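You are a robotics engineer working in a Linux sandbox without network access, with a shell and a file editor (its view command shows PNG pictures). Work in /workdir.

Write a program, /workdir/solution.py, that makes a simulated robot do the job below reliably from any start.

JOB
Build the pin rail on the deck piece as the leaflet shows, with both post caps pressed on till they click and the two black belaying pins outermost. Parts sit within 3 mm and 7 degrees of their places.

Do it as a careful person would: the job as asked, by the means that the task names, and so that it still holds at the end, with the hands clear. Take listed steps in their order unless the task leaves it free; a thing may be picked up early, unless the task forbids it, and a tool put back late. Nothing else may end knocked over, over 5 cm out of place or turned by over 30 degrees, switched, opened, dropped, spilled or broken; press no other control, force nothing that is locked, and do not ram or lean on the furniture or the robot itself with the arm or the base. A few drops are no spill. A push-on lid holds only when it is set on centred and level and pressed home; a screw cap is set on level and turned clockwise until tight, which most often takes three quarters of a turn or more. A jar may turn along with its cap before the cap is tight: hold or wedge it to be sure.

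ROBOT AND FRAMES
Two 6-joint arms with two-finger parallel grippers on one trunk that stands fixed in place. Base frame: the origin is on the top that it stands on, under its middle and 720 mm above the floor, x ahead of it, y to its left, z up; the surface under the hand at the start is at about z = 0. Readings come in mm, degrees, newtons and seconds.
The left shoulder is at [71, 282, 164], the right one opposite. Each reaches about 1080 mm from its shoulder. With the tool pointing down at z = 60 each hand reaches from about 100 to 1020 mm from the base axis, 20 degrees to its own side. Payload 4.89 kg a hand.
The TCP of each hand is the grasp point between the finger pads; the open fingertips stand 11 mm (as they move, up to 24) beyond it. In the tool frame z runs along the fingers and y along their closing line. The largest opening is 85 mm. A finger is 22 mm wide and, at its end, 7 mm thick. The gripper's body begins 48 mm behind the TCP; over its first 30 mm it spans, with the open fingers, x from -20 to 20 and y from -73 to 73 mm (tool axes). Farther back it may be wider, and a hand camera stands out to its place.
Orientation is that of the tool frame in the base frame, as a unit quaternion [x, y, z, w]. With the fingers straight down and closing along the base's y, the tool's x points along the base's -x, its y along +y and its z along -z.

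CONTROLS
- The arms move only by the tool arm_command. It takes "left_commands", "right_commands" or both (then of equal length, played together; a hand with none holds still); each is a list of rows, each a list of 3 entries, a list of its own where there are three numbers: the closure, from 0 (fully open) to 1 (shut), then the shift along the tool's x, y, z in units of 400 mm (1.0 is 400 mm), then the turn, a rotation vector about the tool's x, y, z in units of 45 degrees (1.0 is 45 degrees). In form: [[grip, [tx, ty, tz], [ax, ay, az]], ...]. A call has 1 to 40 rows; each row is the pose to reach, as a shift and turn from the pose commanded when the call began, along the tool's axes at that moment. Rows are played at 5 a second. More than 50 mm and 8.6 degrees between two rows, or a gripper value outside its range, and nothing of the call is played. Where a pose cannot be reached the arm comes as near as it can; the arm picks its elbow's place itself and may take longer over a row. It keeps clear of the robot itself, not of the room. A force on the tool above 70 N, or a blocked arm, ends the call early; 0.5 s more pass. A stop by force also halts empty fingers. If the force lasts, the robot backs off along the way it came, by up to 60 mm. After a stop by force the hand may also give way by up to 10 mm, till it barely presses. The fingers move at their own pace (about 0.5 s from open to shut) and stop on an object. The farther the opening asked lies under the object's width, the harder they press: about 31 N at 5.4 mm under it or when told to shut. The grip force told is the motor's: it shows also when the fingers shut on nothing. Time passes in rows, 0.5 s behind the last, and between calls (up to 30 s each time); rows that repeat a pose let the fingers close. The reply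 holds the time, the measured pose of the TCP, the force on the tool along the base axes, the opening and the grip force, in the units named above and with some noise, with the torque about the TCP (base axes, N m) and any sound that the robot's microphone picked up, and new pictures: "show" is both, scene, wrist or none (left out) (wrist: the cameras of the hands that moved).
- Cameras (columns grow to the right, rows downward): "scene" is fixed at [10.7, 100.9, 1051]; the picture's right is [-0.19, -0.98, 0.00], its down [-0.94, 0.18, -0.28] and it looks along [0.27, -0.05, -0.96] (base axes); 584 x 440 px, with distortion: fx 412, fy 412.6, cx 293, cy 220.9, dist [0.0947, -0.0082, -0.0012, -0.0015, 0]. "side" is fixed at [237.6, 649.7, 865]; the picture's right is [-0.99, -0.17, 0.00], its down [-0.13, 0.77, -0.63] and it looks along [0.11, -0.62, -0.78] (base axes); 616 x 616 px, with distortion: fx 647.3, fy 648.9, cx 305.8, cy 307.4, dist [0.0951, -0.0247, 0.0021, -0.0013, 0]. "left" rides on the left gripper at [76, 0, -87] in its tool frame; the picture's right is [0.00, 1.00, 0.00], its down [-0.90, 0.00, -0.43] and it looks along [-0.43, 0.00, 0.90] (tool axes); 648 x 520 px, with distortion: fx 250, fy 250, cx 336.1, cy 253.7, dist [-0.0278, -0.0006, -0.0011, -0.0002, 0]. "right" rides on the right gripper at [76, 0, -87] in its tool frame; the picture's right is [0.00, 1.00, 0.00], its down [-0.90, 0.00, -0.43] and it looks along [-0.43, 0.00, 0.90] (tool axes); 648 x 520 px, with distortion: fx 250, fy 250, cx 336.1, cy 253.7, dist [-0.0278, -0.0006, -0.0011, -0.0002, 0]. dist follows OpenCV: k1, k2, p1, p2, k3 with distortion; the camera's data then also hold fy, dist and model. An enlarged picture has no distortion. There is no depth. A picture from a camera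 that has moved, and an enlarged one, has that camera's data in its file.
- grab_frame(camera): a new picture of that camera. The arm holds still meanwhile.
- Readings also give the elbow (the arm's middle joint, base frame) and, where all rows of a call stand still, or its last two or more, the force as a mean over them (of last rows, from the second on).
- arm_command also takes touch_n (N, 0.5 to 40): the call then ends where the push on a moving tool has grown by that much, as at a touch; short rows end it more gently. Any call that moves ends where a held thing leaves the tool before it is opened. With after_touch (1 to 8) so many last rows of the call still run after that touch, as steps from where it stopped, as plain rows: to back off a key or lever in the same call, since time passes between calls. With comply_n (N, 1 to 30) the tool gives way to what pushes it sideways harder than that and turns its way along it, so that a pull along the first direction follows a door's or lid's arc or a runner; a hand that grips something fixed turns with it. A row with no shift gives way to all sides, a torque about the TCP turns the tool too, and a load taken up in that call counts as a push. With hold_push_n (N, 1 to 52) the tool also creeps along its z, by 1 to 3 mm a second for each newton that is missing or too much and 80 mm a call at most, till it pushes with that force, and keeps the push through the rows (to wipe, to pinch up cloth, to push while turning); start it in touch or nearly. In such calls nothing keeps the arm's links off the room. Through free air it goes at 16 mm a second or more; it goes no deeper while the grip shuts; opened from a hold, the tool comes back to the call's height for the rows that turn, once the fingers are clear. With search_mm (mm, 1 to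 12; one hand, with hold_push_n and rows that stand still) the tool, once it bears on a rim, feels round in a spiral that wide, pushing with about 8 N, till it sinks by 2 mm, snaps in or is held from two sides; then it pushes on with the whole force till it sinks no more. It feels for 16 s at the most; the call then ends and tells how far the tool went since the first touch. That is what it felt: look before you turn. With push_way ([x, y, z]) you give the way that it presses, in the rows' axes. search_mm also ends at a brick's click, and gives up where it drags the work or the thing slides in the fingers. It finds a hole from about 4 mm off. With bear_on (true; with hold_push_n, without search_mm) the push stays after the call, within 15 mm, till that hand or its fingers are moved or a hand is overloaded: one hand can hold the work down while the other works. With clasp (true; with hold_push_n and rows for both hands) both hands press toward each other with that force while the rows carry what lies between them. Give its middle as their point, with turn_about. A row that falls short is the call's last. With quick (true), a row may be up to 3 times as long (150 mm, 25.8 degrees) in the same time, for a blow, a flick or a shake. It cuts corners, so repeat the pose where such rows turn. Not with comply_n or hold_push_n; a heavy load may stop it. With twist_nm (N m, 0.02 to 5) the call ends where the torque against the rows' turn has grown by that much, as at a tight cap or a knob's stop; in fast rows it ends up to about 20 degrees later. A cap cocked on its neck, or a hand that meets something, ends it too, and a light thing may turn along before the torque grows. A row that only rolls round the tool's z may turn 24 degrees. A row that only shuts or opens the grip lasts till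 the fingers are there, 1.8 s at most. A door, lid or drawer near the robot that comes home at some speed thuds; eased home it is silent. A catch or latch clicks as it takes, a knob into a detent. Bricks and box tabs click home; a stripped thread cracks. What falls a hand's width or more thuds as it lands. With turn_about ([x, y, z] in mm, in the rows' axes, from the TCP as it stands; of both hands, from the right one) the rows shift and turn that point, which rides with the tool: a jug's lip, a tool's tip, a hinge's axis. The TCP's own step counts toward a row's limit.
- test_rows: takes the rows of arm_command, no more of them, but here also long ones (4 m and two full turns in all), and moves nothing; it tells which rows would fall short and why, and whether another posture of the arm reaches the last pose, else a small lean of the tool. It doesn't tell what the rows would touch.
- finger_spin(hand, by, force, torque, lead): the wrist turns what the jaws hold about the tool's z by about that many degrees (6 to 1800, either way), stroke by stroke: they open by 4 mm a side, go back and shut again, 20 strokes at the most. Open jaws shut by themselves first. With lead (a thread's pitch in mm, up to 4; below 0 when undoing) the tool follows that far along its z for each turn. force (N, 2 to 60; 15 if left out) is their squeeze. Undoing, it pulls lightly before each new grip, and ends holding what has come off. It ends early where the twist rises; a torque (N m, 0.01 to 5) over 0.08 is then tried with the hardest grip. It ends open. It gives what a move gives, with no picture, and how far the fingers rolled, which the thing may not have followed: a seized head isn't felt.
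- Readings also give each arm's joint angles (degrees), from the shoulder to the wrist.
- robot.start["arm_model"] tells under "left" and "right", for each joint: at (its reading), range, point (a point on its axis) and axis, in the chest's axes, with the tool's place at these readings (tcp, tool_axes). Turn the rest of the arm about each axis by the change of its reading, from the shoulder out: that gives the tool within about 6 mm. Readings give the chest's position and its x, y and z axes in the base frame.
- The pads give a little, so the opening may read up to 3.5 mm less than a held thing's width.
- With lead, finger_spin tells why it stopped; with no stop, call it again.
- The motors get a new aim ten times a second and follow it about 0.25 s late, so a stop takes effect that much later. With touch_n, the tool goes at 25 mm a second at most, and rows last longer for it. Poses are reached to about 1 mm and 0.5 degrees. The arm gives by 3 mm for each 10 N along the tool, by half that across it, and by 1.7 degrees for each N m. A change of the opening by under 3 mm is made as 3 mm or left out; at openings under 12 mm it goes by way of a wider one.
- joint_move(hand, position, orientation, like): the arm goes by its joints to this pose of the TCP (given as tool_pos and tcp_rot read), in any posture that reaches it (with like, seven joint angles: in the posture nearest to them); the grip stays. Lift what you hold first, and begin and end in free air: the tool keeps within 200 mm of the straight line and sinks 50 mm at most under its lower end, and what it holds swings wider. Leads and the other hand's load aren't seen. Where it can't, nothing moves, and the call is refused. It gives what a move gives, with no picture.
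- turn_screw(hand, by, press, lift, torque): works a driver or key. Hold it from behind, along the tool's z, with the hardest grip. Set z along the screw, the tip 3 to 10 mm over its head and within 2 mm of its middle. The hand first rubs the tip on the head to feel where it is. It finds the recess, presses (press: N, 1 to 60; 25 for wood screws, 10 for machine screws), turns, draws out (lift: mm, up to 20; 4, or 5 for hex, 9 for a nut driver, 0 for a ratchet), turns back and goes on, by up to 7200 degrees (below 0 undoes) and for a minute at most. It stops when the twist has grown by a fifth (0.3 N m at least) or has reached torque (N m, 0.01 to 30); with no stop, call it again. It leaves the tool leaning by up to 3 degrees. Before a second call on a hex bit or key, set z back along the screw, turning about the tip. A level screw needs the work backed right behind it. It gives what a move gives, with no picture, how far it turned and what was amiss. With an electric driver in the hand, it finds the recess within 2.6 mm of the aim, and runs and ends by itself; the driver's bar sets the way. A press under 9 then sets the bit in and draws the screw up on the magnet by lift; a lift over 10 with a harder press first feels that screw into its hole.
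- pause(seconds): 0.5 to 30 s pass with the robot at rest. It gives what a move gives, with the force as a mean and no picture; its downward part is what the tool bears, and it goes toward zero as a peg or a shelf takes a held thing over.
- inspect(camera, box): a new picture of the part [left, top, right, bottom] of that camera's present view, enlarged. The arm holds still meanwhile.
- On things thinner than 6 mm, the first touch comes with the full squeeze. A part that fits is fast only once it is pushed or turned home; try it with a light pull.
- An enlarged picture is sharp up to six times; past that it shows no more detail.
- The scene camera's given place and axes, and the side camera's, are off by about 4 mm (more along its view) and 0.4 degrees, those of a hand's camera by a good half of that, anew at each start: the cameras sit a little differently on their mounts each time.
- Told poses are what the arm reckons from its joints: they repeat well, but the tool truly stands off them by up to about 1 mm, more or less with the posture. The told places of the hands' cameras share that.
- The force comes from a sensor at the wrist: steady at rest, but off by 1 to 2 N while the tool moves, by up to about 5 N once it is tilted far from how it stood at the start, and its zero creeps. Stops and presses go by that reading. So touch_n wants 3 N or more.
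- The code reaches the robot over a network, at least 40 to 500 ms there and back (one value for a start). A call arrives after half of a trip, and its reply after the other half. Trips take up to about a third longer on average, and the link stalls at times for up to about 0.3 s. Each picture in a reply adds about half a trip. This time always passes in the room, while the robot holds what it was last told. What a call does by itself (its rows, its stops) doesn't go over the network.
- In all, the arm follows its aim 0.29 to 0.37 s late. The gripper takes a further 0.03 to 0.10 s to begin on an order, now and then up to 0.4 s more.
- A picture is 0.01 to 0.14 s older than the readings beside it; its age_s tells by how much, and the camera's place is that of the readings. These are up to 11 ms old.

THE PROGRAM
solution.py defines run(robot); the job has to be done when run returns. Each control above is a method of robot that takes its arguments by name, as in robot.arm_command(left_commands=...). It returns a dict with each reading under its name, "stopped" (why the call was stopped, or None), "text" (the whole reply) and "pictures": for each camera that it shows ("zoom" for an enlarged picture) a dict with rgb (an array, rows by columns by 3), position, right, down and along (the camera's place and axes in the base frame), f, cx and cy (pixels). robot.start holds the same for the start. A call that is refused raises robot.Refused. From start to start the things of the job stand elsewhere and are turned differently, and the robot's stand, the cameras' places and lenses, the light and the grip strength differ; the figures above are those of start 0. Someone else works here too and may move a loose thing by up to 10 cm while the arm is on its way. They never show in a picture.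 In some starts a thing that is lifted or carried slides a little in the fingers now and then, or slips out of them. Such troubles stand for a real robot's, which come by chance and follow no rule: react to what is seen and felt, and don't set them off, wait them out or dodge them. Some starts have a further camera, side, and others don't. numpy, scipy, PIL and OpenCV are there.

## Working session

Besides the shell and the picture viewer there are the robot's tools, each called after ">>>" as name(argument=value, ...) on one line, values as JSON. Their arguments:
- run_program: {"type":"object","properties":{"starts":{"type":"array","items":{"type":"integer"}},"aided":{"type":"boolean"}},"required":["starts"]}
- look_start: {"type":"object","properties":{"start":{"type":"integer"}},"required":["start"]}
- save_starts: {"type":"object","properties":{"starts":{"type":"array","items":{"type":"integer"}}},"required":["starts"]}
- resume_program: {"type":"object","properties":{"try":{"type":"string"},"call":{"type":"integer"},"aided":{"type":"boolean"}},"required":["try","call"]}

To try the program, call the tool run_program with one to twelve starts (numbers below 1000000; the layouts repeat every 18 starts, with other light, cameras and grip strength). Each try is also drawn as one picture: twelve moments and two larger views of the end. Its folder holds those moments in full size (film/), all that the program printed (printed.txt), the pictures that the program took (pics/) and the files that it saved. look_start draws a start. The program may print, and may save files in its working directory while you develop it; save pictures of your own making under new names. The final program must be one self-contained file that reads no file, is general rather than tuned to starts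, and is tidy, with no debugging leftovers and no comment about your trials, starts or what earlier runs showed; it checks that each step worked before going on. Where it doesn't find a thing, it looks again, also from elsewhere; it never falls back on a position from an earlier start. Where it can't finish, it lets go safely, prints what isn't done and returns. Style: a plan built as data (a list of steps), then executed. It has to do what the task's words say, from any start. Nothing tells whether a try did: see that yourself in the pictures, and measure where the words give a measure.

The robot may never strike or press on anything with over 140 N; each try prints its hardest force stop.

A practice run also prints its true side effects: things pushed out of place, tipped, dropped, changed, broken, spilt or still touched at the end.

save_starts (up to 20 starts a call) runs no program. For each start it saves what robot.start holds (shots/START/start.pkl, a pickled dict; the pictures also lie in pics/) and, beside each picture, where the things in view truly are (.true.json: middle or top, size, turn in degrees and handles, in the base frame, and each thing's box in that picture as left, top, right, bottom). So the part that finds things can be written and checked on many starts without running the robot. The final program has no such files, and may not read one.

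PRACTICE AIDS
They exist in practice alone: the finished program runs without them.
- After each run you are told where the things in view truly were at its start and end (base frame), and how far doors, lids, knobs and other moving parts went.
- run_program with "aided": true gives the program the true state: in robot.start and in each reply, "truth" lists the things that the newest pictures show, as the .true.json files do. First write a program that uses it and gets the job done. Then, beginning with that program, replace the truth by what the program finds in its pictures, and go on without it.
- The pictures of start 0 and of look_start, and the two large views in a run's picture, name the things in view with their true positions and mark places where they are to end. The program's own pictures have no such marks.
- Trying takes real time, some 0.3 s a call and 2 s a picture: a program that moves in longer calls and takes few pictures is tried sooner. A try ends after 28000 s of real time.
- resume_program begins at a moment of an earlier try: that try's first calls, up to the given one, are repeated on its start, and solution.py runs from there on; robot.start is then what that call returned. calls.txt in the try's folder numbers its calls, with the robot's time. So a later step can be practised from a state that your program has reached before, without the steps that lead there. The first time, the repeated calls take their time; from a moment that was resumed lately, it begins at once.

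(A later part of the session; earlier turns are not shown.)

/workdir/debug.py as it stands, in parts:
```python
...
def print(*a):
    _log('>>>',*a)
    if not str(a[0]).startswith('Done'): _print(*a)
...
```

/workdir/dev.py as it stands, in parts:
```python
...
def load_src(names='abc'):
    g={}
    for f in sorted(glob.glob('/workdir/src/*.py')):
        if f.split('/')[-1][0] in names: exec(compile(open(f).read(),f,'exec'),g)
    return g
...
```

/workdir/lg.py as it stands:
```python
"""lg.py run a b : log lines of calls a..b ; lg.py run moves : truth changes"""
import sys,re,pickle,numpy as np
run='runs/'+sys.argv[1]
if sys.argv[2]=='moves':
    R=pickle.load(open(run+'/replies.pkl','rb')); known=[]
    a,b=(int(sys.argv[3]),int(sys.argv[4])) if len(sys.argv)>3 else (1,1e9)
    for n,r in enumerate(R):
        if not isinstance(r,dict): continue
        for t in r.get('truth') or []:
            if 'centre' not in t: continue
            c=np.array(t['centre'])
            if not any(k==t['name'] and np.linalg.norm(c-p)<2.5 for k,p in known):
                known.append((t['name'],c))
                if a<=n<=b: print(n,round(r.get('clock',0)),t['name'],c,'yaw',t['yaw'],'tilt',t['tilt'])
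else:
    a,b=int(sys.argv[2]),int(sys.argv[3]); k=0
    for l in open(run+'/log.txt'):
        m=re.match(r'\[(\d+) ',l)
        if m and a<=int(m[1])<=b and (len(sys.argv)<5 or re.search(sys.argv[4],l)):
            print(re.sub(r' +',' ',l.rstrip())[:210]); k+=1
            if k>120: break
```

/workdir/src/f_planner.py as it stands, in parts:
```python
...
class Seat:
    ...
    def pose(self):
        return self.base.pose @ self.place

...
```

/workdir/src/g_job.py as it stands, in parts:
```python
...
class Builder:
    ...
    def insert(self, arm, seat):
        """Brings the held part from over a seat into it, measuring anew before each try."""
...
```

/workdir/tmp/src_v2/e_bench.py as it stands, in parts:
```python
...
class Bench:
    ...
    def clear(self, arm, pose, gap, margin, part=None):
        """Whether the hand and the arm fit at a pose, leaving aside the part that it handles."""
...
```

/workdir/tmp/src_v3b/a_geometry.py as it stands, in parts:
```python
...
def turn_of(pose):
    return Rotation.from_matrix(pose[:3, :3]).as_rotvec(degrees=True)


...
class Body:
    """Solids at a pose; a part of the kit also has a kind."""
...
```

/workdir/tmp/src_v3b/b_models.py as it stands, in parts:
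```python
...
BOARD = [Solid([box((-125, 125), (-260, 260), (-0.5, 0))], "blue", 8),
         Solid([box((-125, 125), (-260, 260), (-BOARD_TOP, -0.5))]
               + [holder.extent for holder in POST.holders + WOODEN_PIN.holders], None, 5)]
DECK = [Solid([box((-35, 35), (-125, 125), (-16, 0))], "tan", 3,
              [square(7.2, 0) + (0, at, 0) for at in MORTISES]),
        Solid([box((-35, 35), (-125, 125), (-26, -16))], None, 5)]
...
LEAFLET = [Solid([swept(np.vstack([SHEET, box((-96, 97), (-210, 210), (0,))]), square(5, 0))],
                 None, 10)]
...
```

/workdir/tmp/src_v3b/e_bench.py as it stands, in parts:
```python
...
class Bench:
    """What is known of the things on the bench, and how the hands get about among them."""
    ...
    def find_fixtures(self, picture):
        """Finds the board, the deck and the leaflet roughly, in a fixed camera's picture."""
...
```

```bash
cd /workdir && cat src/g_job.py; cat debug.py build.sh x_drop.py
```

```text
# ---------------------------------------------------------------- building

PECKS = ((0, 0), (0, 0), (0, 0.8), (0.7, -0.4), (-0.7, -0.4))
Step = namedtuple("Step", "stage name action seat")


def misfit(part, pose):
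    """How far a part's ends are from their places at a pose: sideways, and upward."""
    errors = min((carry(part.pose, part.ends) - carry(pose @ turn(x=flip), part.ends)
                  for flip in part.kind.flips), key=norm)
    return norm(errors[:, :2], axis=1).max(), errors[:, 2].max()


def shows_at(view, part, pose, tolerance):
    """Whether a view shows a part at a pose, and no higher than a tolerance over it."""
    known, part.pose = part.pose, pose
    sureness = match([view], part, Freedom(shift(*part.centre), 0.5, 0.5, 3, 0.7, 0.7, 0.5))
    sideways, height = misfit(part, pose)
    part.pose = known
    return sureness > FOUND and sideways < 2.5 and height < tolerance


class Builder:
    """Carries out the steps of the plan on a bench."""

    def __init__(self, bench):
        self.bench, self.planner = bench, Planner(bench)
        self.done = {}

    @property
    def built(self):
        return [self.bench.deck, *dict.fromkeys(self.done.values())]

    def loose_parts(self, kind):
        return [part for part in self.bench.parts if part.kind is kind and part not in self.built]

    def lose(self, part, why):
        self.bench.forget(part)
        self.done = {name: other for name, other in self.done.items() if other is not part}
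        return Trouble(f"the {part.kind.name} {why}")

    # Measuring

    def slide_build(self, move, share=1.0):
        """Moves the deck and all on it along the board, by a share of a move."""
        frame = self.bench.deck.pose
        change = inv(frame) @ move @ frame
        step = share * np.r_[change[:2, 3], 0, 0, 0, turn_of(change)[2]]
        for body in self.built:
            body.pose = nudged(body.pose, frame, step)

    def find_deck(self):
        """Looks whether the deck has been moved, and takes note of it."""
        deck = self.bench.deck
        view, known = self.bench.view_of(deck.centre + circle(200, 0)), deck.pose
        steps = range(-100, 101, 10)
        guesses = [known @ shift(x, y) @ turn(z=yaw)
                   for x, y, yaw in product(steps, steps, range(-30, 31, 10))]
        sureness = track([view], deck, Freedom(known, 5, 5, 0.01, 0.01, 0.01, 3), guesses)
        move, deck.pose = deck.pose @ inv(known), known
        if sureness > 0.7:
            self.slide_build(move)

    def sight(self, view, seat):
        """A seat's pose as a view has it: from all that is firm round it, then from its rim."""
        start, on_deck = view.pose, seat.base is self.bench.deck
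        firm = [body for body in self.built if not body.kind or body.kind.spins is not ROUND]
        marks = firm if on_deck else self.bench.holders(seat.kind)
        rim = [body for body in marks if body.meets(seat.part, 3)]
        frame = raised(placed(np.eye(4), seat.pose[:3, 3]), seat.entry)
        for bodies, freedom in ((marks, Freedom(frame, 2, 2, 0.7, 0.15, 0.15, 0.4)),
                                (rim, Freedom(frame, 0.5, 0.5, 0.01, 0.01, 0.01, 0.1))):
            before = view.pose
            if fit([(view, body) for body in bodies], {view: freedom}) < FOUND:
                view.pose = before
        move, view.pose = start @ inv(view.pose), start
        seen = move @ seat.pose
        if on_deck:
            self.slide_build(move, 0.5)
        return seen

    def measure(self, arm, seat, doubtful):
        """Finds how the held part sits in the fingers; returns the seat as this hand sees it.

        A hand's own camera can hardly tell how far off the part is, so in doubt the other helps.
        """
        part = arm.load
        points = seat.framing(part)
        view = self.bench.look(arm, points)
        expected = part.pose = arm.pose @ arm.hold
        sureness = find_held([view], part, arm.pose)
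        seen = self.sight(view, seat)
        leaning = part.kind is not RAIL and lean_of(arm.pose) > 10
        if doubtful or leaning or sureness < SURE or norm(misfit(part, expected)) > 2.5:
            with suppress(NoWay):
                other = self.bench.view_of(swept(points, box(*3 * [(-15, 15)])), part)
                other.pose = seen @ inv(self.sight(other, seat)) @ other.pose
                part.pose = expected
                sureness = find_held([view, other], part, arm.pose)
        if sureness < FOUND:
            raise Trouble(f"the {part.kind.name} is not to be made out in the fingers")
        arm.hold = inv(arm.pose) @ part.pose
        return seen

    def is_seated(self, part, seat, tolerance, view=None):
        """Whether a part is in its seat; where a view leaves doubt, it is looked at again."""
        part.pose = seat.pose
        points = seat.framing(part)
        view = view or self.bench.look(self.bench.arm, points)
        for looks_left in (2, 1, 0):
            seated = shows_at(view, part, self.sight(view, seat), tolerance)
            part.pose = seat.pose
            if seated or not looks_left:
                break
            view = self.bench.view_of(points, part)
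        return seated

    # Handling

    def confirm(self, arm, part):
        """Sees that a part is still where it was, and takes its place from this hand's camera."""
        view, known = self.bench.look(arm, swept(part.extent, square(15, 0))), part.at(part.pose)
        if track([view], part, Freedom(shift(*part.centre), 4, 4, 0.7, 0.7, 0.7, 3)) > FOUND:
            gone = norm(part.centre - known.centre) > 6
            self.bench.rest(part)
        else:
            part.pose = known.pose
            gone = filled([view], part) < 0.5 and view.shows(part.points, part).mean() > 0.3
        if gone:
            raise self.lose(part, "is not to be seen where it was")

    def pick(self, grasp):
        arm, part, grip, opening, back = grasp
        self.planner.tried.append(part.pose @ grip)
        self.bench.travel(arm, shift(*60 * back) @ part.pose @ grip, opening)
        self.confirm(arm, part)
        pose = part.pose @ grip
        arm.move(shift(*55 * back) @ pose)
        arm.move(shift(*6 * back) @ pose, 5, touch_n=5)
        if apart(arm.pose, pose)[0] < 9:
            arm.move(pose, 2.5, touch_n=4)
        arrived = apart(arm.pose, pose)[0] < 3
        if arrived:
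            arm.grip(0)
        if arrived and 3 < arm.gap < span(part, grip) + 3:
            hold = inv(arm.pose) @ part.pose
            arm.load, arm.hold = part, shift(y=-(hold @ grip)[1, 3]) @ hold
        else:
            arm.grip(opening)
        arm.move(shift(*LIFT * back) @ pose, 10)
        if not arm.load:
            raise self.lose(part, "was not between the fingers" if arrived
                            else "was not reached, as the fingers touched something")

    def hover(self, arm, goals):
        """Carries the held part over one of these goals; returns it and the part's pose there."""
        for goal, pose in self.planner.reachable_endings(arm, arm.load, inv(arm.hold), goals):
            above = raised(pose @ inv(arm.hold), goal.entry + HOVER)
            with suppress(NoWay):
                if stride(arm.pose, above) > 40:
                    self.bench.travel(arm, above, 0)
                elif stride(arm.pose, above) > 5:
                    arm.move(above, 10)
                self.bench.arm = arm
                return goal, pose
        raise NoWay(f"the hand has no room for the {arm.load.kind.name} as it is held")

    def lower(self, arm, pose, entry):
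        """Lowers the held part till it bears, jiggling it; tells if it came down to a pose."""
        goal, height = pose @ inv(arm.hold), entry + 3
        arm.settle(raised(goal, height), arm.load.extent)
        for peck, (x, y) in enumerate(PECKS):
            jiggle = np.roll(circle(0.5, 0, 4), peck, 0)
            poses = [shift(*jiggle[k % 4] * (z > 1.5) + (x, y, z)) @ goal
                     for k, z in enumerate(np.arange(height, -9, -1.2))]
            arm.play(poses, touch_n=arm.load.kind.push)
            height = misfit(arm.load, pose)[1] + 1.5
            if height < 4.5:
                return True
        return False

    def insert(self, arm, seat):
        """Brings the held part from over a seat into it, measuring anew before each try."""
        part = arm.load
        for attempt in range(5):
            seen, start = self.measure(arm, seat, doubtful=attempt > 0), arm.pose
            pose = seen @ inv(seat.pose) @ self.hover(arm, [seat])[1]
            if stride(arm.pose, start) > 40:
                continue
            if self.lower(arm, pose, seat.entry):
                view = self.bench.look(arm, seat.framing(part))
                pushed = self.sight(view, seat)
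                if shows_at(view, part, pushed, 3):
                    relief = (seen - pushed)[:2, 3]
                    if norm(relief) > 1:
                        arm.move(shift(*relief) @ arm.aim)
                    return
            arm.move(raised(arm.aim, seat.entry + HOVER - misfit(part, pose)[1]), 5)
        raise Trouble(f"the {part.kind.name} does not go into its seat")

    def release(self, arm):
        part, arm.load = arm.load, None
        arm.grip(max(round(arm.gap), span(part, inv(arm.hold))) + LET_GO)
        arm.move(shift(*50 * upward(arm.aim)) @ arm.aim, 12)

    def put_down(self, arm, depth):
        """Lowers the held part till it touches, and lets it go."""
        arm.move(raised(arm.aim, -depth), 3, touch_n=4)
        self.bench.forget(arm.load)
        self.release(arm)

    def deliver(self, arm, goals):
        """Leaves the held part at one of these goals."""
        part, (goal, _) = arm.load, self.hover(arm, goals)
        if isinstance(goal, Place):
            self.put_down(arm, goal.entry + HOVER + 30)
            return
        self.insert(arm, goal)
        self.release(arm)
        if not self.is_seated(part, goal, 2.0):
            raise self.lose(part, "does not sit in its seat")

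    def free_hand(self, arm):
        """After trouble: a part that is still held is put down, and the hand draws back."""
        ways = (lambda: arm.grip(0),
                lambda: self.deliver(arm, self.planner.stands(arm.load)),
                lambda: self.deliver(arm, self.planner.places(arm.load)[:24]),
                lambda: self.put_down(arm, arm.pose[2, 3]))
        for way in ways:
            if arm.load:
                with suppress(Trouble):
                    way()
            if arm.load and arm.gap < 2.5:
                self.bench.forget(arm.load)
                arm.load = None
        things = self.bench.obstacles(arm, arm.load, as_they_stand=True)
        with suppress(Trouble):
            if not any(arm.passage(things).climbs(arm.aim)):
                arm.move(arm.aim @ shift(z=-40), 5, touch_n=6)

    # The actions that steps name

    def mount(self, seat):
        """Takes a loose part, by way of a handier place if need be, and sets it into a seat."""
        name = seat.kind.name
        for _ in range(4):
            if self.bench.hints or not self.loose_parts(seat.kind):
                self.bench.survey()
            parts = self.loose_parts(seat.kind)
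            if not parts:
                raise Trouble(f"no loose {name} is to be seen")
            for part in parts:
                if norm(misfit(part, seat.pose)) < 4:
                    if self.is_seated(part, seat, 2.0):
                        return part
                    raise self.lose(part, "does not sit in its seat")
            move = self.planner.next_move(parts, seat)
            if move is None:
                raise self.lose(parts[0], "lies where no hand can take it")
            grasp, goal = move
            self.pick(grasp)
            self.deliver(grasp.arm, [goal])
            if goal is seat:
                return grasp.part
        raise Trouble(f"the {name} does not come to lie handily")

    def press(self, seat):
        """Presses a cap home with the shut fingertips, harder each time, till it clicks."""
        bench = self.bench
        cap = min((part for part in self.built if part.kind is CAP),
                  key=lambda part: misfit(part, seat.pose))
        touches = [shift(z=CAP_HEIGHT + fingertip(0)) @ turn(z=yaw) @ DOWN for yaw in (0, 90, -90)]
        for arm, touch in cheapest_first((bench.effort(arm, seat.pose @ touch), arm, touch)
                                         for arm, touch in product(bench.arms, touches)):
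            pose = seat.pose @ touch
            if (arm.linkage.fits(pose, 0, 1, bench.obstacles(arm, cap))
                    and bench.take_turn(arm).reaches(pose)):
                break
        else:
            raise Trouble("no hand has room to press the cap")
        bench.travel(arm, raised(pose, 45), 40)
        if not self.is_seated(cap, seat, 4.5):
            raise self.lose(cap, "does not sit on its post")
        pose = seat.pose @ touch
        bench.travel(arm, raised(pose, 25), 0)
        arm.move(raised(pose, 8), 10)
        arm.move(raised(pose, -2), 2, touch_n=4)
        arm.clicks = 0
        for force in (30, 42, 52):
            arm.play([arm.aim] * 10, hold_push_n=force)
            if arm.clicks:
                break
        arm.move(raised(arm.aim, 40), 10)
        bench.travel(arm, raised(pose, 45), 40)
        if not self.is_seated(cap, seat, 2.0 if arm.clicks else 1.0):
            raise Trouble("the cap has not clicked home")
        return cap

    # Carrying out

    def is_due(self, step, plan):
        """Whether a step is still open while all earlier stages are done."""
        return step.name not in self.done and all(
            other.name in self.done for other in plan if other.stage < step.stage)

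    def attempt(self, step, number):
        try:
            if number > 1:
                self.find_deck()
            part = step.action(self, step.seat)
        except Trouble as trouble:
            print(f"Trouble with '{step.name}': {trouble}")
            for arm in self.bench.arms:
                self.free_hand(arm)
        else:
            self.done[step.name] = part
            self.planner.tried.clear()
            self.bench.looks.clear()
            print(f"Done: {step.name}")

    def review(self, plan):
        """Looks over the whole build; steps whose part is not in its seat are open again."""
        view = self.bench.view_of(np.vstack([body.extent for body in self.built]))
        for step in plan:
            part = self.done.get(step.name)
            if part and not self.is_seated(part, step.seat, 3.0, view):
                print(f"Trouble with '{step.name}': {self.lose(part, 'has left its seat')}")

    def carry_out(self, plan, rounds=3, tries=5):
        for _ in range(rounds):
            for step, number in product(plan, range(tries)):
                if self.is_due(step, plan):
                    self.attempt(step, number)
            self.review(plan)
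            if len(self.done) == len(plan):
                return


def make_plan(deck):
    """The leaflet's stages in their order; each seat is a pose on the top of the deck."""
    mount, press = Builder.mount, Builder.press
    sides = list(zip(("right", "left"), MORTISES))
    pins = [BLACK_PIN] + 4 * [WOODEN_PIN] + [BLACK_PIN]
    return [
        *(Step(1, f"set the {side} post", mount, Seat(POST, deck, shift(0, y, -15), entry=15))
          for side, y in sides),
        Step(2, "lay the rail", mount,
             Seat(RAIL, deck, shift(z=72) @ turn(z=90) @ turn(y=90), entry=22, most_lean=50)),
        *(Step(3, f"set the {side} cap", mount,
               Seat(CAP, deck, shift(0, y, 81), entry=6, most_lean=25)) for side, y in sides),
        *(Step(4, f"press the {side} cap", press, Seat(CAP, deck, shift(0, y, 79), entry=8))
          for side, y in sides),
        *(Step(5, f"set a {kind.name} in hole {number}", mount,
               Seat(kind, deck, shift(0, y, 47), entry=32, most_lean=25))
          for number, (kind, y) in enumerate(zip(pins, PIN_HOLES), 1)),
    ]


def run(robot):
    bench = Bench(robot)
    plan, builder = make_plan(bench.deck), Builder(bench)
    try:
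        bench.begin([step.seat.kind for step in plan if step.action is Builder.mount])
        builder.carry_out(plan)
    except Trouble as trouble:
        print(f"Stopping: {trouble}")
    for arm in bench.arms:
        with suppress(Trouble):
            bench.park(arm)
    undone = [step.name for step in plan if step.name not in builder.done]
    print("Not done: " + ", ".join(undone) if undone else "The pin rail is built.")


# ======== development only: logging, overlays, replies
import pickle as _pk, time as _time, traceback as _tb, sys as _sys
np.set_printoptions(precision=2, suppress=True, linewidth=200)
_LOG=[]; _REC=[]; _N=[0,0]; _TRUTH=[None]; _CLOCK=[0]; _OUT=['']; _SAMPLES=[]
def _log(*a): _LOG.append(f'[{_N[0]} {_CLOCK[0]:.0f}s] '+' '.join(str(x) for x in a))
def _P(p): return f'{p[:3,3].round(1)} z{p[:3,2].round(2)} x{p[:3,0].round(2)}'
class _Proxy:
    def __init__(s,r): s.r=r; s.start=dict(r.start); s.Refused=r.Refused; _REC.append(s.strip(s.start))
    def strip(s,r):
        r=dict(r)
        if r.get('pictures'): r['pictures']={k:{**p,'rgb':None} for k,p in r['pictures'].items()}
        return r
    def __getattr__(s,n):
        def f(**k):
            try: r=getattr(s.r,n)(**k)
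            except s.Refused as e: _N[0]+=1; _REC.append(str(e)); _log('REFUSED',n,e); raise
            _N[0]+=1; _REC.append(s.strip(r)); _CLOCK[0]=r.get('clock',_CLOCK[0])
            if r.get('truth'): _TRUTH[0]=r['truth']
            if n=='arm_command':
                h='left' if 'left_commands' in k else 'right'
                extra=[l for l in r['text'].splitlines() if not l.startswith(('left_','right_','clock','chest','left joints','right joints','stopped in','stops so far','hardest'))]
                _log('   cmd',h,len(k[h+'_commands']),{a:b for a,b in k.items() if 'commands' not in a} or '',r[h+'_tool_pos'],'F',r[h+'_force'],'gap',r[h+'_finger_gap'],*extra,(r['stopped'] or '')[:70])
            elif n=='test_rows' and 'every' not in r['text']: _log('   test',r['text'][:170])
            return r
        return f
def _overlay(view,bodies,tag):
    im=np.uint8(255*(np.clip(view.rgb,0,255)/255)**.75)[...,::-1].copy()
    for b in bodies:
        for s in b.solids:
            if not s.colour: continue
            p,o,d=find_edges(view,b,s,0.5)
            if not len(p): continue
            for q,e,t in zip(view.pixels(p),d,2.5*np.hypot(.12,.5*view.grain(p))):
                cv2.circle(im,(int(q[0]*16),int(q[1]*16)),16,(0,255,0) if abs(e)<t else (255,0,255),-1,cv2.LINE_AA,4)
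    _N[1]+=1; cv2.putText(im,f'{view.n} {tag}',(5,20),0,.6,(0,255,255),2); cv2.imwrite(f'{_OUT[0]}o{_N[1]:03d}_{view.n}_{tag.split()[0]}.jpg',im)
    _SAMPLES.append((view.n,tag,view.pose,view.tan,[(b.kind.name if b.kind else b.solids[0].colour,b.pose) for b in bodies],view.hand,view.state))
def _wrap(owner,name,after):
    old=owner[name] if isinstance(owner,dict) else getattr(owner,name)
    def new(*a,**k):
        t=_time.process_time(); r=old(*a,**k); after(r,_time.process_time()-t,*a,**k); return r
    owner.__setitem__(name,new) if isinstance(owner,dict) else setattr(owner,name,new)
_Q=[0,0]
def _true(part):
    c=[np.array(t['centre']) for t in _TRUTH[0] or [] if 'centre' in t]
    return 'err '+str(min((part.centre-x for x in c),key=norm).round(1)) if c else ''
def _look(v,t,b,arm,pts): v.n=_N[0]; v.hand=(arm.pose,arm.gap); v.state=([x.pose for x in b.fixtures],[(p.kind.name,p.pose) for p in b.parts]); b.views=getattr(b,'views',[])[-3:]+[v]
_wrap(Bench,'look',_look)
_wrap(globals(),'fit',lambda r,t,*a:_Q.__setitem__(0,r))
_wrap(globals(),'match',lambda r,t,*a:_Q.__setitem__(1,r))
def _cal(r,t,b,arm):
    _log('calibrated',arm.name,f'{_Q[0]:.2f}',arm.mount[:3,3],turn_of(arm.mount),'deck',b.deck.pose[:3,3],turn_of(b.deck.pose),'leaflet',b.leaflet.pose[:2,3],arm.tan)
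    _overlay(b.views[-2],[b.deck],'caldeck'); _overlay(b.views[-1],[Body(pads(arm.gap),arm.pose)],'calpads')
_wrap(Bench,'calibrate',_cal)
def _hold(r,t,b,views):
    _log('holders',[p.kind.name for p in b.parts])
    for v in views:
        _overlay(v,b.parts,'survey')
        for k in b.missing(): _log('  blobs',v.n,k.name,[(round(float(x.likeness),2),x.spot[:2].round().tolist()) for x in blobs(v,k)])
_wrap(Bench,'check_holders',_hold)
_wrap(Bench,'face',lambda r,t,b,pts,*a:_log('face',r.name,f'{t:.1f}s',middle_of(pts).round(),'from',(r.pose@r.camera)[:3,3].round(),'lean',round(lean_of(r.pose))))
def _loc(r,t,views,kind,near):
    q=match(views,r.at(r.pose),Freedom(r.pose,.1,.1,.1,.1,.1,.1),FINE) if r else 0
    _log('locate',kind.name,near.round(),f'{t:.1f}s',r and f'{r.centre.round(1)} {_P(r.pose)} q {q:.2f} fill {filled(views,r):.2f} {_true(r)}')
    for v in views: _overlay(v,[r] if r else [],f'locate {kind.name} {q:.2f}')
_wrap(globals(),'locate',_loc)
def _trk(r,t,vs,b,f,ranges=()):
    name=b.kind.name if b.kind else 'deck'; tag=('held' if len(vs)==1 else 'held2') if ranges else 'track'; h=inv(vs[0].hand[0])@b.pose
    _log(tag,name,f'{t:.1f}s q {r:.2f} fill {filled(vs,b):.2f}',b.centre.round(1),_true(b),'inhand',h[:3,3],np.degrees(h[:3,2]))
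    for v in vs: _overlay(v,[b],f'{tag} {name} {r:.2f}')
_wrap(globals(),'track',_trk)
_fit=fit
def fit(sights,free,*a):
    fr=_sys._getframe(1); v=sights[0][0]; before=v.pose; r=_fit(sights,free,*a)
    if fr.f_code.co_name=='sight':
        f=list(free.values())[0]; C=inv(f.frame)@before@inv(v.pose)@f.frame; first=f.spread[0]>1
        _log('sight' if first else '  rim',f'q {r:.2f}',C[:3,3],turn_of(C))
        if first: _overlay(v,[b for _,b in sights],f'sight {r:.2f}')
    return r
def _mf(r,t,part,seat):
    who=_sys._getframe(2).f_code.co_name
    if who in('measure','shows_at','lower'): _log('misfit',who,part.kind.name,np.round(r,2),f'q {_Q[1]:.2f}')
    if who=='shows_at': _overlay(_sys._getframe(2).f_locals['view'],[part],f'seated {part.kind.name} {_Q[1]:.2f}')
_wrap(globals(),'misfit',_mf)
def _G(r): return f'{r.arm.name} tool {_P(r.part.pose@r.grip)} grip {_P(r.grip)} {span(r.part,r.grip)} {r.opening} back {r.back}'
_wrap(Planner,'next_move',lambda r,t,s,parts,seat:_log('MOVE',seat.kind.name,f'{t:.1f}s',r and ('SEAT' if r[1] is seat else type(r[1]).__name__+' '+_P(r[1].pose))+' '+_G(r[0])))
_wrap(Builder,'hover',lambda r,t,s,arm,goals:_log('hover',f'{t:.1f}s',_P(arm.pose),'lean',round(lean_of(arm.pose))))
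_print=print
def print(*a):
    _log('>>>',*a)
    if not str(a[0]).startswith('Done'): _print(*a)
_run=run
def run(robot):
    t=_time.process_time()
    try: _run(_Proxy(robot))
    except BaseException: _log(_tb.format_exc()); _print(_tb.format_exc()[-900:])
    finally:
        _log('cpu',_time.process_time()-t)
        open(_OUT[0]+'log.txt','w').write('\n'.join(_LOG)+'\n'); _pk.dump(_SAMPLES,open(_OUT[0]+'samples.pkl','wb'))
        if not _OUT[0]:
            for r in _REC:
                if isinstance(r,dict):
                    for p in (r.get('pictures') or {}).values(): p['rgb']=None
            _pk.dump(_REC,open('replies.pkl','wb'))
#!/bin/sh
# ./build.sh        -> final solution.py ; ./build.sh dev [extra.py] -> with logging
cd /workdir
if [ "$1" = dev ]; then cat src/*.py debug.py $2 > solution.py; else cat src/*.py > solution.py; fi
python3 -c "import solution" && wc -l solution.py


# ======== development only: lets go of parts on the way
_go=Arm.go; _PLAN={}; _RNG=[]
def _dropping(s,goal,things):
    if not _RNG:
        _RNG.append(np.random.default_rng(int(s.frame['rgb'].sum())))
        for k in _RNG[0].choice(['post','post','rail','cap','wooden pin','wooden pin','black pin'],3,replace=False): _PLAN[k]=_PLAN.get(k,0)+1
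    if s.load and _PLAN.get(s.load.kind.name) and _RNG[0].random()<.7:
        route=next(filter(s.can_follow,islice(s.passage(things).routes(s.aim,goal),8)),None)
        if route:
            _PLAN[s.load.kind.name]-=1; s.play(route[:1+int(len(route)*_RNG[0].uniform(.1,.9))])
            _log('>>> INJECT',s.load.kind.name,s.load.centre); load,s.load=s.load,None; s.grip(40); s.load=load; s.grip(0)
    _go(s,goal,things)
Arm.go=_dropping
```

```bash
cd /workdir && ls runs/020_start48 runs/020_start48/pics && cat runs/020_start48/log.txt | head -40; cat ed.py dev.py mont.py | head -80
```

```text
runs/020_start48:
calls.txt
film
film.png
log.txt
pics
printed.txt
replies.pkl
samples.pkl
solution.py

runs/020_start48/pics:
000_left.json
000_left.png
000_right.json
000_right.png
000_scene.json
000_scene.png
000_side.json
000_side.png
001_scene.json
001_scene.png
007_side.json
007_side.png
013_scene.json
013_scene.png
019_side.json
019_side.png
025_scene.json
025_scene.png
031_side.json
031_side.png
[2 3s]    cmd right 3  [564.4, -469.5, 370.1] F [0.2, 0.1, -0.7] gap 85.2 
[3 5s]    cmd right 6  [460.0, -309.8, 370.2] F [0.5, -0.9, -0.1] gap 85.2 
[4 7s]    cmd left 3  [472.7, 41.2, 369.7] F [0.1, 0.0, -0.1] gap 85.2 
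[5 10s]    cmd left 10  [459.7, 399.7, 369.5] F [0.1, -0.6, -0.2] gap 85.2 
[7 13s]    cmd right 2  [460.4, -310.0, 370.2] F [0.3, -0.8, 0.1] gap 85.2 
[8 14s]    cmd right 2  [449.9, -310.1, 370.1] F [0.5, 0.5, -0.3] gap 85.2 
[9 15s]    cmd left 2  [459.7, 399.7, 370.1] F [-0.2, -0.7, -0.5] gap 85.2 
[10 16s]    cmd left 2  [450.2, 399.7, 369.9] F [0.5, -0.2, 0.4] gap 85.2 
[12 19s]    cmd right 2  [449.9, -310.1, 370.1] F [0.6, 0.3, -0.5] gap 85.2 
[13 20s]    cmd right 2  [439.7, -309.9, 369.9] F [0.6, -0.2, 0.3] gap 85.2 
[14 22s]    cmd left 2  [450.2, 399.7, 369.8] F [0.1, -0.3, 0.4] gap 85.2 
[15 23s]    cmd left 2  [439.8, 399.8, 369.9] F [0.6, 0.2, 0.2] gap 85.2 
[17 26s]    cmd right 2  [439.9, -310.0, 369.7] F [0.8, 0.0, 0.3] gap 85.2 
[18 27s]    cmd right 2  [430.2, -310.1, 369.8] F [0.5, -0.2, -0.1] gap 85.2 
[19 28s]    cmd left 2  [439.9, 399.8, 369.9] F [0.4, 0.3, 0.4] gap 85.2 
[20 30s]    cmd left 2  [430.1, 399.6, 369.6] F [0.2, 0.0, 0.1] gap 85.2 
[22 33s]    cmd right 2  [430.2, -310.1, 369.7] F [0.5, 0.0, 0.0] gap 85.2 
[23 34s]    cmd right 2  [419.5, -310.0, 370.6] F [0.2, -0.2, 0.1] gap 85.2 
[24 35s]    cmd left 2  [430.1, 399.6, 370.7] F [-0.2, -0.2, -0.2] gap 85.2 
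[25 37s]    cmd left 2  [420.0, 399.6, 370.2] F [-0.2, -0.5, -0.2] gap 85.2 
[27 40s]    cmd right 2  [419.6, -310.0, 370.6] F [0.2, -0.3, 0.1] gap 85.2 
[28 41s]    cmd right 2  [410.5, -310.0, 369.5] F [0.2, -0.1, -0.4] gap 85.2 
[29 42s]    cmd left 2  [420.1, 399.5, 370.2] F [0.1, -0.9, 0.0] gap 85.2 
[30 43s]    cmd left 2  [410.3, 400.3, 370.0] F [0.1, -0.6, 0.2] gap 85.2 
[30 43s] >>> Stopping: the board and the leaflet are not to be seen
[32 46s]    cmd right 10  [539.5, -324.9, 369.7] F [-0.8, 0.2, 0.0] gap 85.2 
[34 50s]    cmd left 10  [539.4, 470.7, 369.7] F [0.0, -0.5, 0.2] gap 85.2 
[34 50s] >>> Not done: set the right post, set the left post, lay the rail, set the right cap, set the left cap, press the right cap, press the left cap, set a black pin in hole 1, set a wooden pin in hole 2, set a wooden pin in hole 3, set a wooden pin in hole 4, set a wooden pin in hole 5, set a black pin in hole 6
[34 50s] cpu 10.586677485
def sub(path,*pairs):
    path='/workdir/'+path; s=open(path).read()
    for a,b in zip(pairs[::2],pairs[1::2]):
        assert s.count(a)==1,(s.count(a),a)
        s=s.replace(a,b)
    open(path,'w').write(s)
def span(path,a,b,new):
    """replaces from the start of a up to (not including) b"""
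    path='/workdir/'+path; s=open(path).read(); assert s.count(a)==1,(s.count(a),a)
    i=s.index(a); j=s.index(b,i+1) if b else len(s)
    open(path,'w').write(s[:i]+new+s[j:])
import pickle, glob, sys, time
def load_src(names='abc'):
    g={}
    for f in sorted(glob.glob('/workdir/src/*.py')):
        if f.split('/')[-1][0] in names: exec(compile(open(f).read(),f,'exec'),g)
    return g
def overlay(g,view,bodies,reach=0.5):
    import numpy as np, cv2
    im=np.uint8(255*(np.clip(view.rgb,0,255)/255)**.75)[...,::-1].copy()
    for b in bodies:
        for s in b.solids:
            if not s.colour: continue
            p,o,d=g['find_edges'](view,b,s,reach)
            if not len(p): continue
            tol=2.5*np.hypot(.12,.5*view.grain(p))
            for q,e,t in zip(view.pixels(p),d,tol):
                cv2.circle(im,(int(q[0]*16),int(q[1]*16)),14,(0,255,0) if abs(e)<t else (255,0,255),-1,cv2.LINE_AA,4)
    return im
def sheet(ims,out,cols=3):
    import numpy as np, cv2
    h=max(i.shape[0] for i in ims); w=max(i.shape[1] for i in ims)
    W=np.zeros((h*((len(ims)+cols-1)//cols),w*cols,3),np.uint8)
    for k,i in enumerate(ims): W[h*(k//cols):h*(k//cols)+i.shape[0],w*(k%cols):w*(k%cols)+i.shape[1]]=i
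    if W.shape[1]>1950: W=cv2.resize(W,None,fx=1950/W.shape[1],fy=1950/W.shape[1],interpolation=cv2.INTER_AREA)
    cv2.imwrite(out,W)
import sys
from PIL import Image
out=sys.argv[1]; cols=int(sys.argv[2]); fs=sys.argv[3:]
ims=[Image.open(f) for f in fs]
w=max(i.width for i in ims);h=max(i.height for i in ims)
W=Image.new('RGB',(w*cols,h*((len(ims)+cols-1)//cols)))
for k,i in enumerate(ims): W.paste(i,(w*(k%cols),h*(k//cols)))
if W.width>1950: W=W.resize((1950,W.height*1950//W.width),Image.LANCZOS)
W.save(out)
```

```bash
cd /workdir && python3 lg.py 020_start43 608 632 | cut -c1-230 | head -70; python3 lg.py 020_start43 moves 600 640 | head -30; grep calibrated runs/020_start43/log.txt
```

```text
[608 1198s] cmd left 11 {'touch_n': 5} [419.4, 75.9, 43.1] F [-0.8, 0.3, 0.3] gap 32.3
[609 1200s] cmd left 4 {'touch_n': 4} [419.4, 75.8, 37.1] F [-0.7, -0.4, 0.4] gap 32.3
[610 1202s] cmd left 3 [419.4, 75.8, 37.2] F [-0.8, -0.1, 0.7] gap 11.6
[611 1204s] cmd left 6 [419.1, 76.4, 82.0] F [-0.5, 0.6, -0.7] gap 11.6
[614 1213s] cmd left 26 [392.3, 43.9, 236.8] F [-0.1, 0.8, 0.4] gap 11.6
[615 1219s] cmd left 26 [352.4, -42.5, 260.7] F [-0.4, 1.4, 0.1] gap 11.6
[616 1224s] cmd left 22 [352.0, -74.7, 106.9] F [-0.5, 1.0, 1.2] gap 11.6
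[616 1224s] hover 1.5s [352. -74.7 106.9] z[-0.87 0. -0.5 ] x[-0.5 0. 0.87] lean 60
[617 1224s] held black pin 0.5s q 0.87 fill 0.81 [330.5 -74.9 81.6] err [ 1.5 0.1 -0.4] inhand [-37.39 -0.23 46.58] [ 49.78 0.23 -28.36]
[617 1224s] sight q 0.87 [ 1.69 0.44 -0.08] [ 0.06 -0.01 -0.03]
[617 1224s] rim q 0.95 [0.01 0. 0. ] [ 0. -0. 0.]
[618 1224s] test right hand would fall short: row 4, 5 (row 4: the arm would meet the other arm; short by 18.0 mm and 2.0 degrees; no clear posture reaches the last pose from here; it doe
[619 1224s] test right hand would fall short: row 5, 6 (row 5: the arm would meet the other arm; short by 113.0 mm and 14.0 degrees; another posture of the arm reaches the last pose)
[622 1232s] cmd right 14 [346.8, -151.5, 231.8] F [0.3, -0.5, 0.7] gap 85.3
[622 1232s] face right 0.3s [330. -74. 76.] from [ 260. -194. 296.] lean 29
[623 1232s] sight q 0.90 [ 0.22 -0.52 0.33] [-0.1 0.1 -0.19]
[623 1232s] rim q 0.83 [-0.02 -0.02 0. ] [ 0. 0. -0.]
[623 1232s] held2 black pin 1.0s q 0.88 fill 0.85 [330.5 -74.8 81.5] err [ 1.5 0.2 -0.5] inhand [-37.41 -0.3 46.72] [ 49.75 0.43 -28.42]
[625 1238s] cmd right 14 [540.4, -324.9, 369.5] F [-0.7, 0.8, -0.4] gap 85.3
[626 1238s] hover 0.1s [352.5 -74.7 106.7] z[-0.87 0. -0.5 ] x[-0.5 0.01 0.87] lean 60
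[627 1240s] cmd left 4 [353.6, -74.3, 89.2] F [-0.6, 1.0, 0.5] gap 11.6
[628 1246s] cmd left 29 {'touch_n': 4} [353.6, -74.3, 64.9] F [-0.1, 1.4, 2.2] gap 11.6 the left wrist leant on something, up to 4 N stopped in row 24 (left hand): the force on the tool changed by as muc
[628 1246s] misfit lower black pin [0.28 0.32] q 0.86
[629 1246s] sight q 0.85 [ 1.52 0.3 -1.08] [-0.03 -0.08 -0.24]
[629 1246s] rim q 0.80 [-0.03 0.02 0. ] [-0. -0. -0.]
[629 1246s] misfit shows_at black pin [0.15 0.15] q 0.96
[630 1248s] cmd left 3 [353.6, -74.2, 64.9] F [-0.1, 1.7, 1.5] gap 19.2
[631 1250s] cmd left 6 [353.6, -74.3, 114.7] F [-0.2, 1.2, 0.4] gap 19.2
[632 1250s] sight q 0.99 [2.03 0.63 0.03] [ 0.01 -0.02 0.02]
[632 1250s] rim q 0.99 [0. 0. 0.] [ 0. -0. 0.]
[632 1250s] misfit shows_at black pin [0.17 0.13] q 0.98
611 1204 iron belaying pin [420. 101.  59.] yaw -2.0 tilt 89
614 1213 iron belaying pin [389.  66. 211.] yaw -30.0 tilt 77
615 1219 iron belaying pin [334. -36. 233.] yaw -102.0 tilt 20
616 1224 iron belaying pin [329. -75.  82.] yaw -106.0 tilt 1
627 1240 iron belaying pin [331. -74.  64.] yaw -106.0 tilt 0
628 1246 iron belaying pin [331. -74.  40.] yaw -106.0 tilt 0
628 1246 pin rail leaflet [615. 137. 133.] yaw -89.0 tilt 0
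[9 11s] calibrated right 0.91 [-0.14  0.12  0.39] [-0.09  0.04  0.  ] deck [329.54  99.35  35.02] [ 0.01  0.03 -0.2 ] leaflet [611.77 137.6 ] [213.6  172.47 126.22]
[17 25s] calibrated left 0.92 [ 2.29  2.39 -3.31] [ 0.18 -0.01 -0.1 ] deck [329.94 100.62  35.02] [0.01 0.03 0.06] leaflet [611.99 140.14] [166.76 149.21 113.97]
```

```bash
cd /workdir && python3 mont.py tmp/m.png 2 runs/020_start48/pics/001_scene.png runs/020_start48/pics/025_scene.png runs/020_start48/pics/007_side.png runs/020_start48/pics/000_left.png; cat > tmp/t_fix.py <<'EOF'
import sys,json,glob,numpy as np,cv2,pickle
sys.path.insert(0,'/workdir')
from dev import *
g=load_src('abcdefg'); globals().update({k:v for k,v in g.items() if not k.startswith('__')})
np.set_printoptions(precision=2,suppress=True,linewidth=200)
def pic(f):
    p=json.load(open(f[:-4]+'.json')); p['rgb']=cv2.imread(f)[...,::-1].copy(); return p
b=Bench.__new__(Bench); b.board,b.deck,b.leaflet=Body(BOARD),Body(DECK),Body(LEAFLET)
Q=[];of=g['fit'];ol=g['find_leaflet']
def f2(*a): r=of(*a); Q.append(round(r,2)); return r
def l2(*a): r=ol(*a); Q.append(round(float(r[0]),3)); return r
g['fit']=f2; g['find_leaflet']=l2
for f in sys.argv[1:]:
    Q.clear(); ok=b.find_fixtures(pic(f)); print(f,ok,Q,b.board.pose[:2,3],turn_of(b.board.pose)[2].round(1),b.leaflet.pose[:2,3],turn_of(b.leaflet.pose)[2].round(1))
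EOF
cat runs/020_start48/pics/001_scene.json | head -c 600; python3 tmp/t_fix.py runs/020_start48/pics/*_s*.png
```

```text
{"position": [280.2, -66.7, 1124.8], "right": [-0.104, 0.9946, 0.0], "down": [0.9895, 0.1035, -0.1012], "along": [-0.1007, -0.0105, -0.9949], "f": 544.5, "cx": 293.0, "cy": 220.9, "fy": 545.1, "dist": [0.0947, -0.0082, -0.0012, -0.0015, 0], "model": "radial", "age_s": 0.044}runs/020_start48/pics/000_scene.png False [np.float64(0.95), np.float64(0.48), 0.054] [287.57 -53.72] 0.0 [511.57 -45.72] 0.0
runs/020_start48/pics/000_side.png True [np.float64(0.9), np.float64(0.54), 0.08] [291.88 -50.41] 0.4 [575.88 -54.41] 0.0
runs/020_start48/pics/001_scene.png False [np.float64(0.95), np.float64(0.68), 0.055] [287.57 -53.7 ] 0.0 [511.57 -45.7 ] 0.0
runs/020_start48/pics/007_side.png False [np.float64(0.83), np.float64(0.67), 0.06] [291.86 -50.39] 0.4 [579.86 -58.39] 0.0
runs/020_start48/pics/013_scene.png False [np.float64(0.97), np.float64(0.44), 0.061] [287.61 -53.67] 0.0 [571.61 -61.67] 0.0
runs/020_start48/pics/019_side.png False [np.float64(0.82), np.float64(0.67), 0.061] [291.85 -50.42] 0.4 [575.85 -54.42] 1.5
runs/020_start48/pics/025_scene.png False [np.float64(0.96), np.float64(0.63), 0.061] [287.61 -53.7 ] 0.0 [571.61 -61.7 ] 0.0
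runs/020_start48/pics/031_side.png False [np.float64(0.82), np.float64(0.67), 0.06] [291.86 -50.4 ] 0.4 [579.86 -58.4 ] 0.0
```

View /workdir/tmp/m.png

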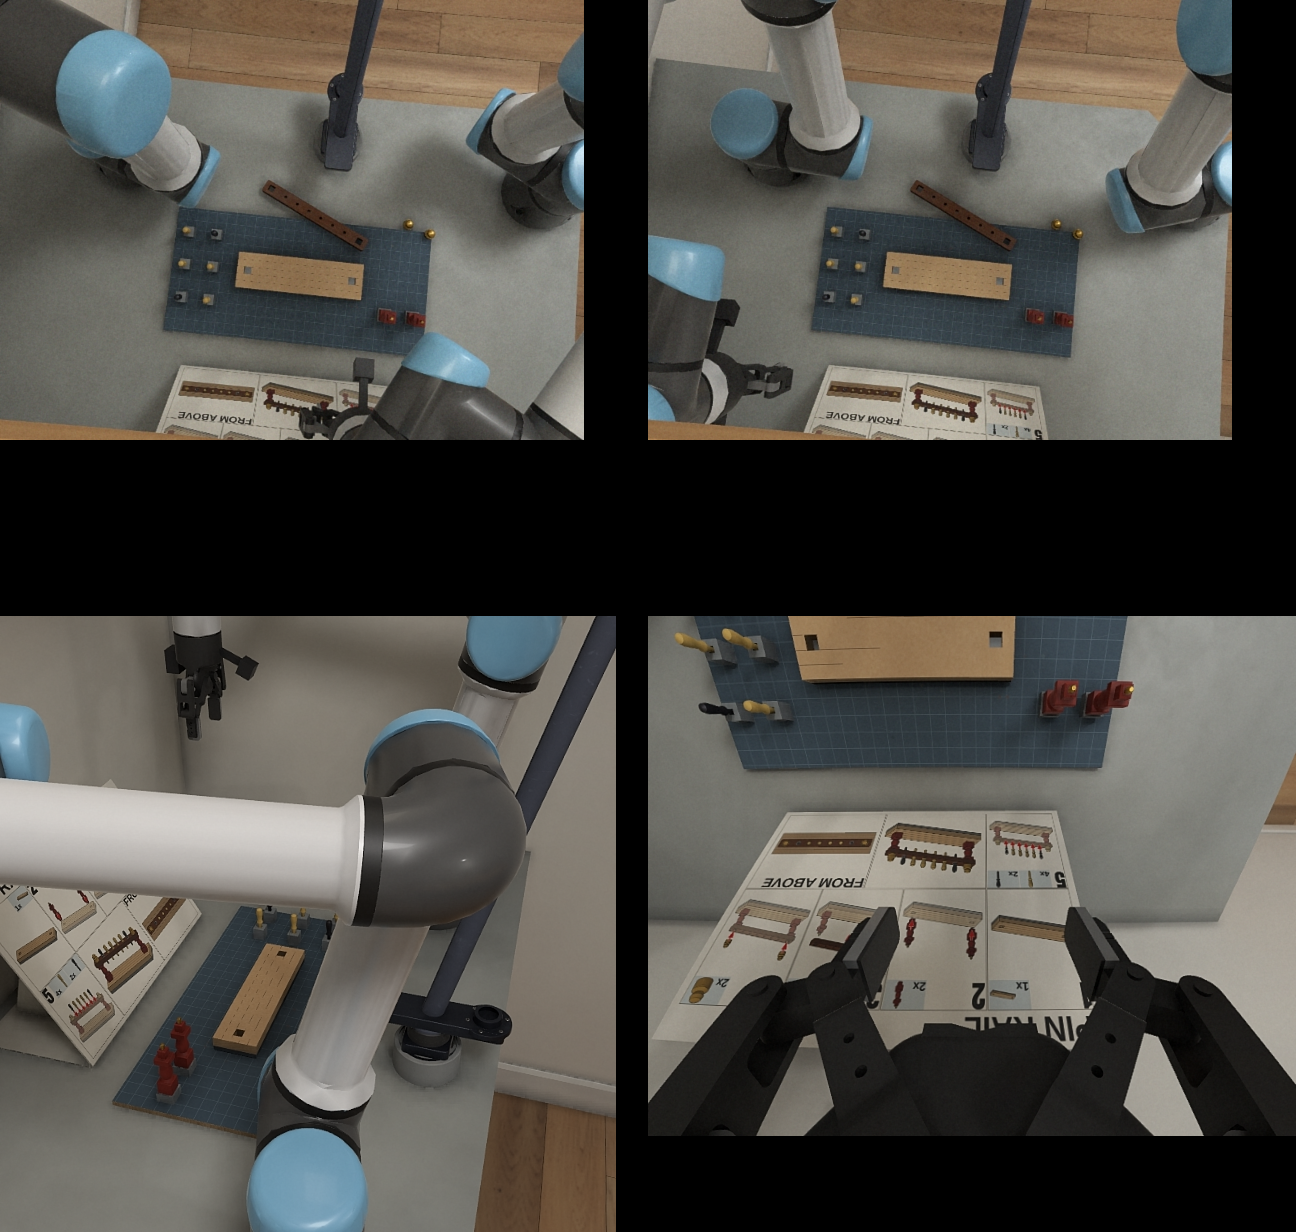

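```bash
cd /workdir && ls runs/020_start48/film | head -30; python3 mont.py tmp/m.png 3 $(ls runs/020_start48/film/* | sed -n '1p;12p;13p;14p') shots/12/pics/000_scene.png shots/12/pics/000_right.png
```

```text
00_0s.png
01_0s.png
02_5s.png
03_13s.png
04_16s.png
05_22s.png
06_27s.png
07_30s.png
08_35s.png
09_41s.png
10_47s.png
11_50s.png
```

View /workdir/tmp/m.png

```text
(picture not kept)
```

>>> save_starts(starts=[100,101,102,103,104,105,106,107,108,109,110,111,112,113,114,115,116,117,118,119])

```text
shots/100: start.pkl, pics/000_scene.true.json, pics/000_right.true.json, pics/000_left.true.json, pics/000_side.true.json
shots/101: start.pkl, pics/000_scene.true.json, pics/000_right.true.json, pics/000_left.true.json, pics/000_side.true.json
shots/102: start.pkl, pics/000_scene.true.json, pics/000_right.true.json, pics/000_left.true.json, pics/000_side.true.json
shots/103: start.pkl, pics/000_scene.true.json, pics/000_right.true.json, pics/000_left.true.json, pics/000_side.true.json
shots/104: start.pkl, pics/000_scene.true.json, pics/000_right.true.json, pics/000_left.true.json, pics/000_side.true.json
shots/105: start.pkl, pics/000_scene.true.json, pics/000_right.true.json, pics/000_left.true.json, pics/000_side.true.json
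shots/106: start.pkl, pics/000_scene.true.json, pics/000_right.true.json, pics/000_left.true.json, pics/000_side.true.json
shots/107: start.pkl, pics/000_scene.true.json, pics/000_right.true.json, pics/000_left.true.json, pics/000_side.true.json
shots/108: start.pkl, pics/000_scene.true.json, pics/000_right.true.json, pics/000_left.true.json, pics/000_side.true.json
shots/109: start.pkl, pics/000_scene.true.json, pics/000_right.true.json, pics/000_left.true.json, pics/000_side.true.json
shots/110: start.pkl, pics/000_scene.true.json, pics/000_right.true.json, pics/000_left.true.json, pics/000_side.true.json
shots/111: start.pkl, pics/000_scene.true.json, pics/000_right.true.json, pics/000_left.true.json, pics/000_side.true.json
shots/112: start.pkl, pics/000_scene.true.json, pics/000_right.true.json, pics/000_left.true.json, pics/000_side.true.json
shots/113: start.pkl, pics/000_scene.true.json, pics/000_right.true.json, pics/000_left.true.json, pics/000_side.true.json
shots/114: start.pkl, pics/000_scene.true.json, pics/000_right.true.json, pics/000_left.true.json, pics/000_side.true.json
shots/115: start.pkl, pics/000_scene.true.json, pics/000_right.true.json, pics/000_left.true.json, pics/000_side.true.json
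shots/116: start.pkl, pics/000_scene.true.json, pics/000_right.true.json, pics/000_left.true.json, pics/000_side.true.json
shots/117: start.pkl, pics/000_scene.true.json, pics/000_right.true.json, pics/000_left.true.json, pics/000_side.true.json
shots/118: start.pkl, pics/000_scene.true.json, pics/000_right.true.json, pics/000_left.true.json, pics/000_side.true.json
shots/119: start.pkl, pics/000_scene.true.json, pics/000_right.true.json, pics/000_left.true.json, pics/000_side.true.json
```

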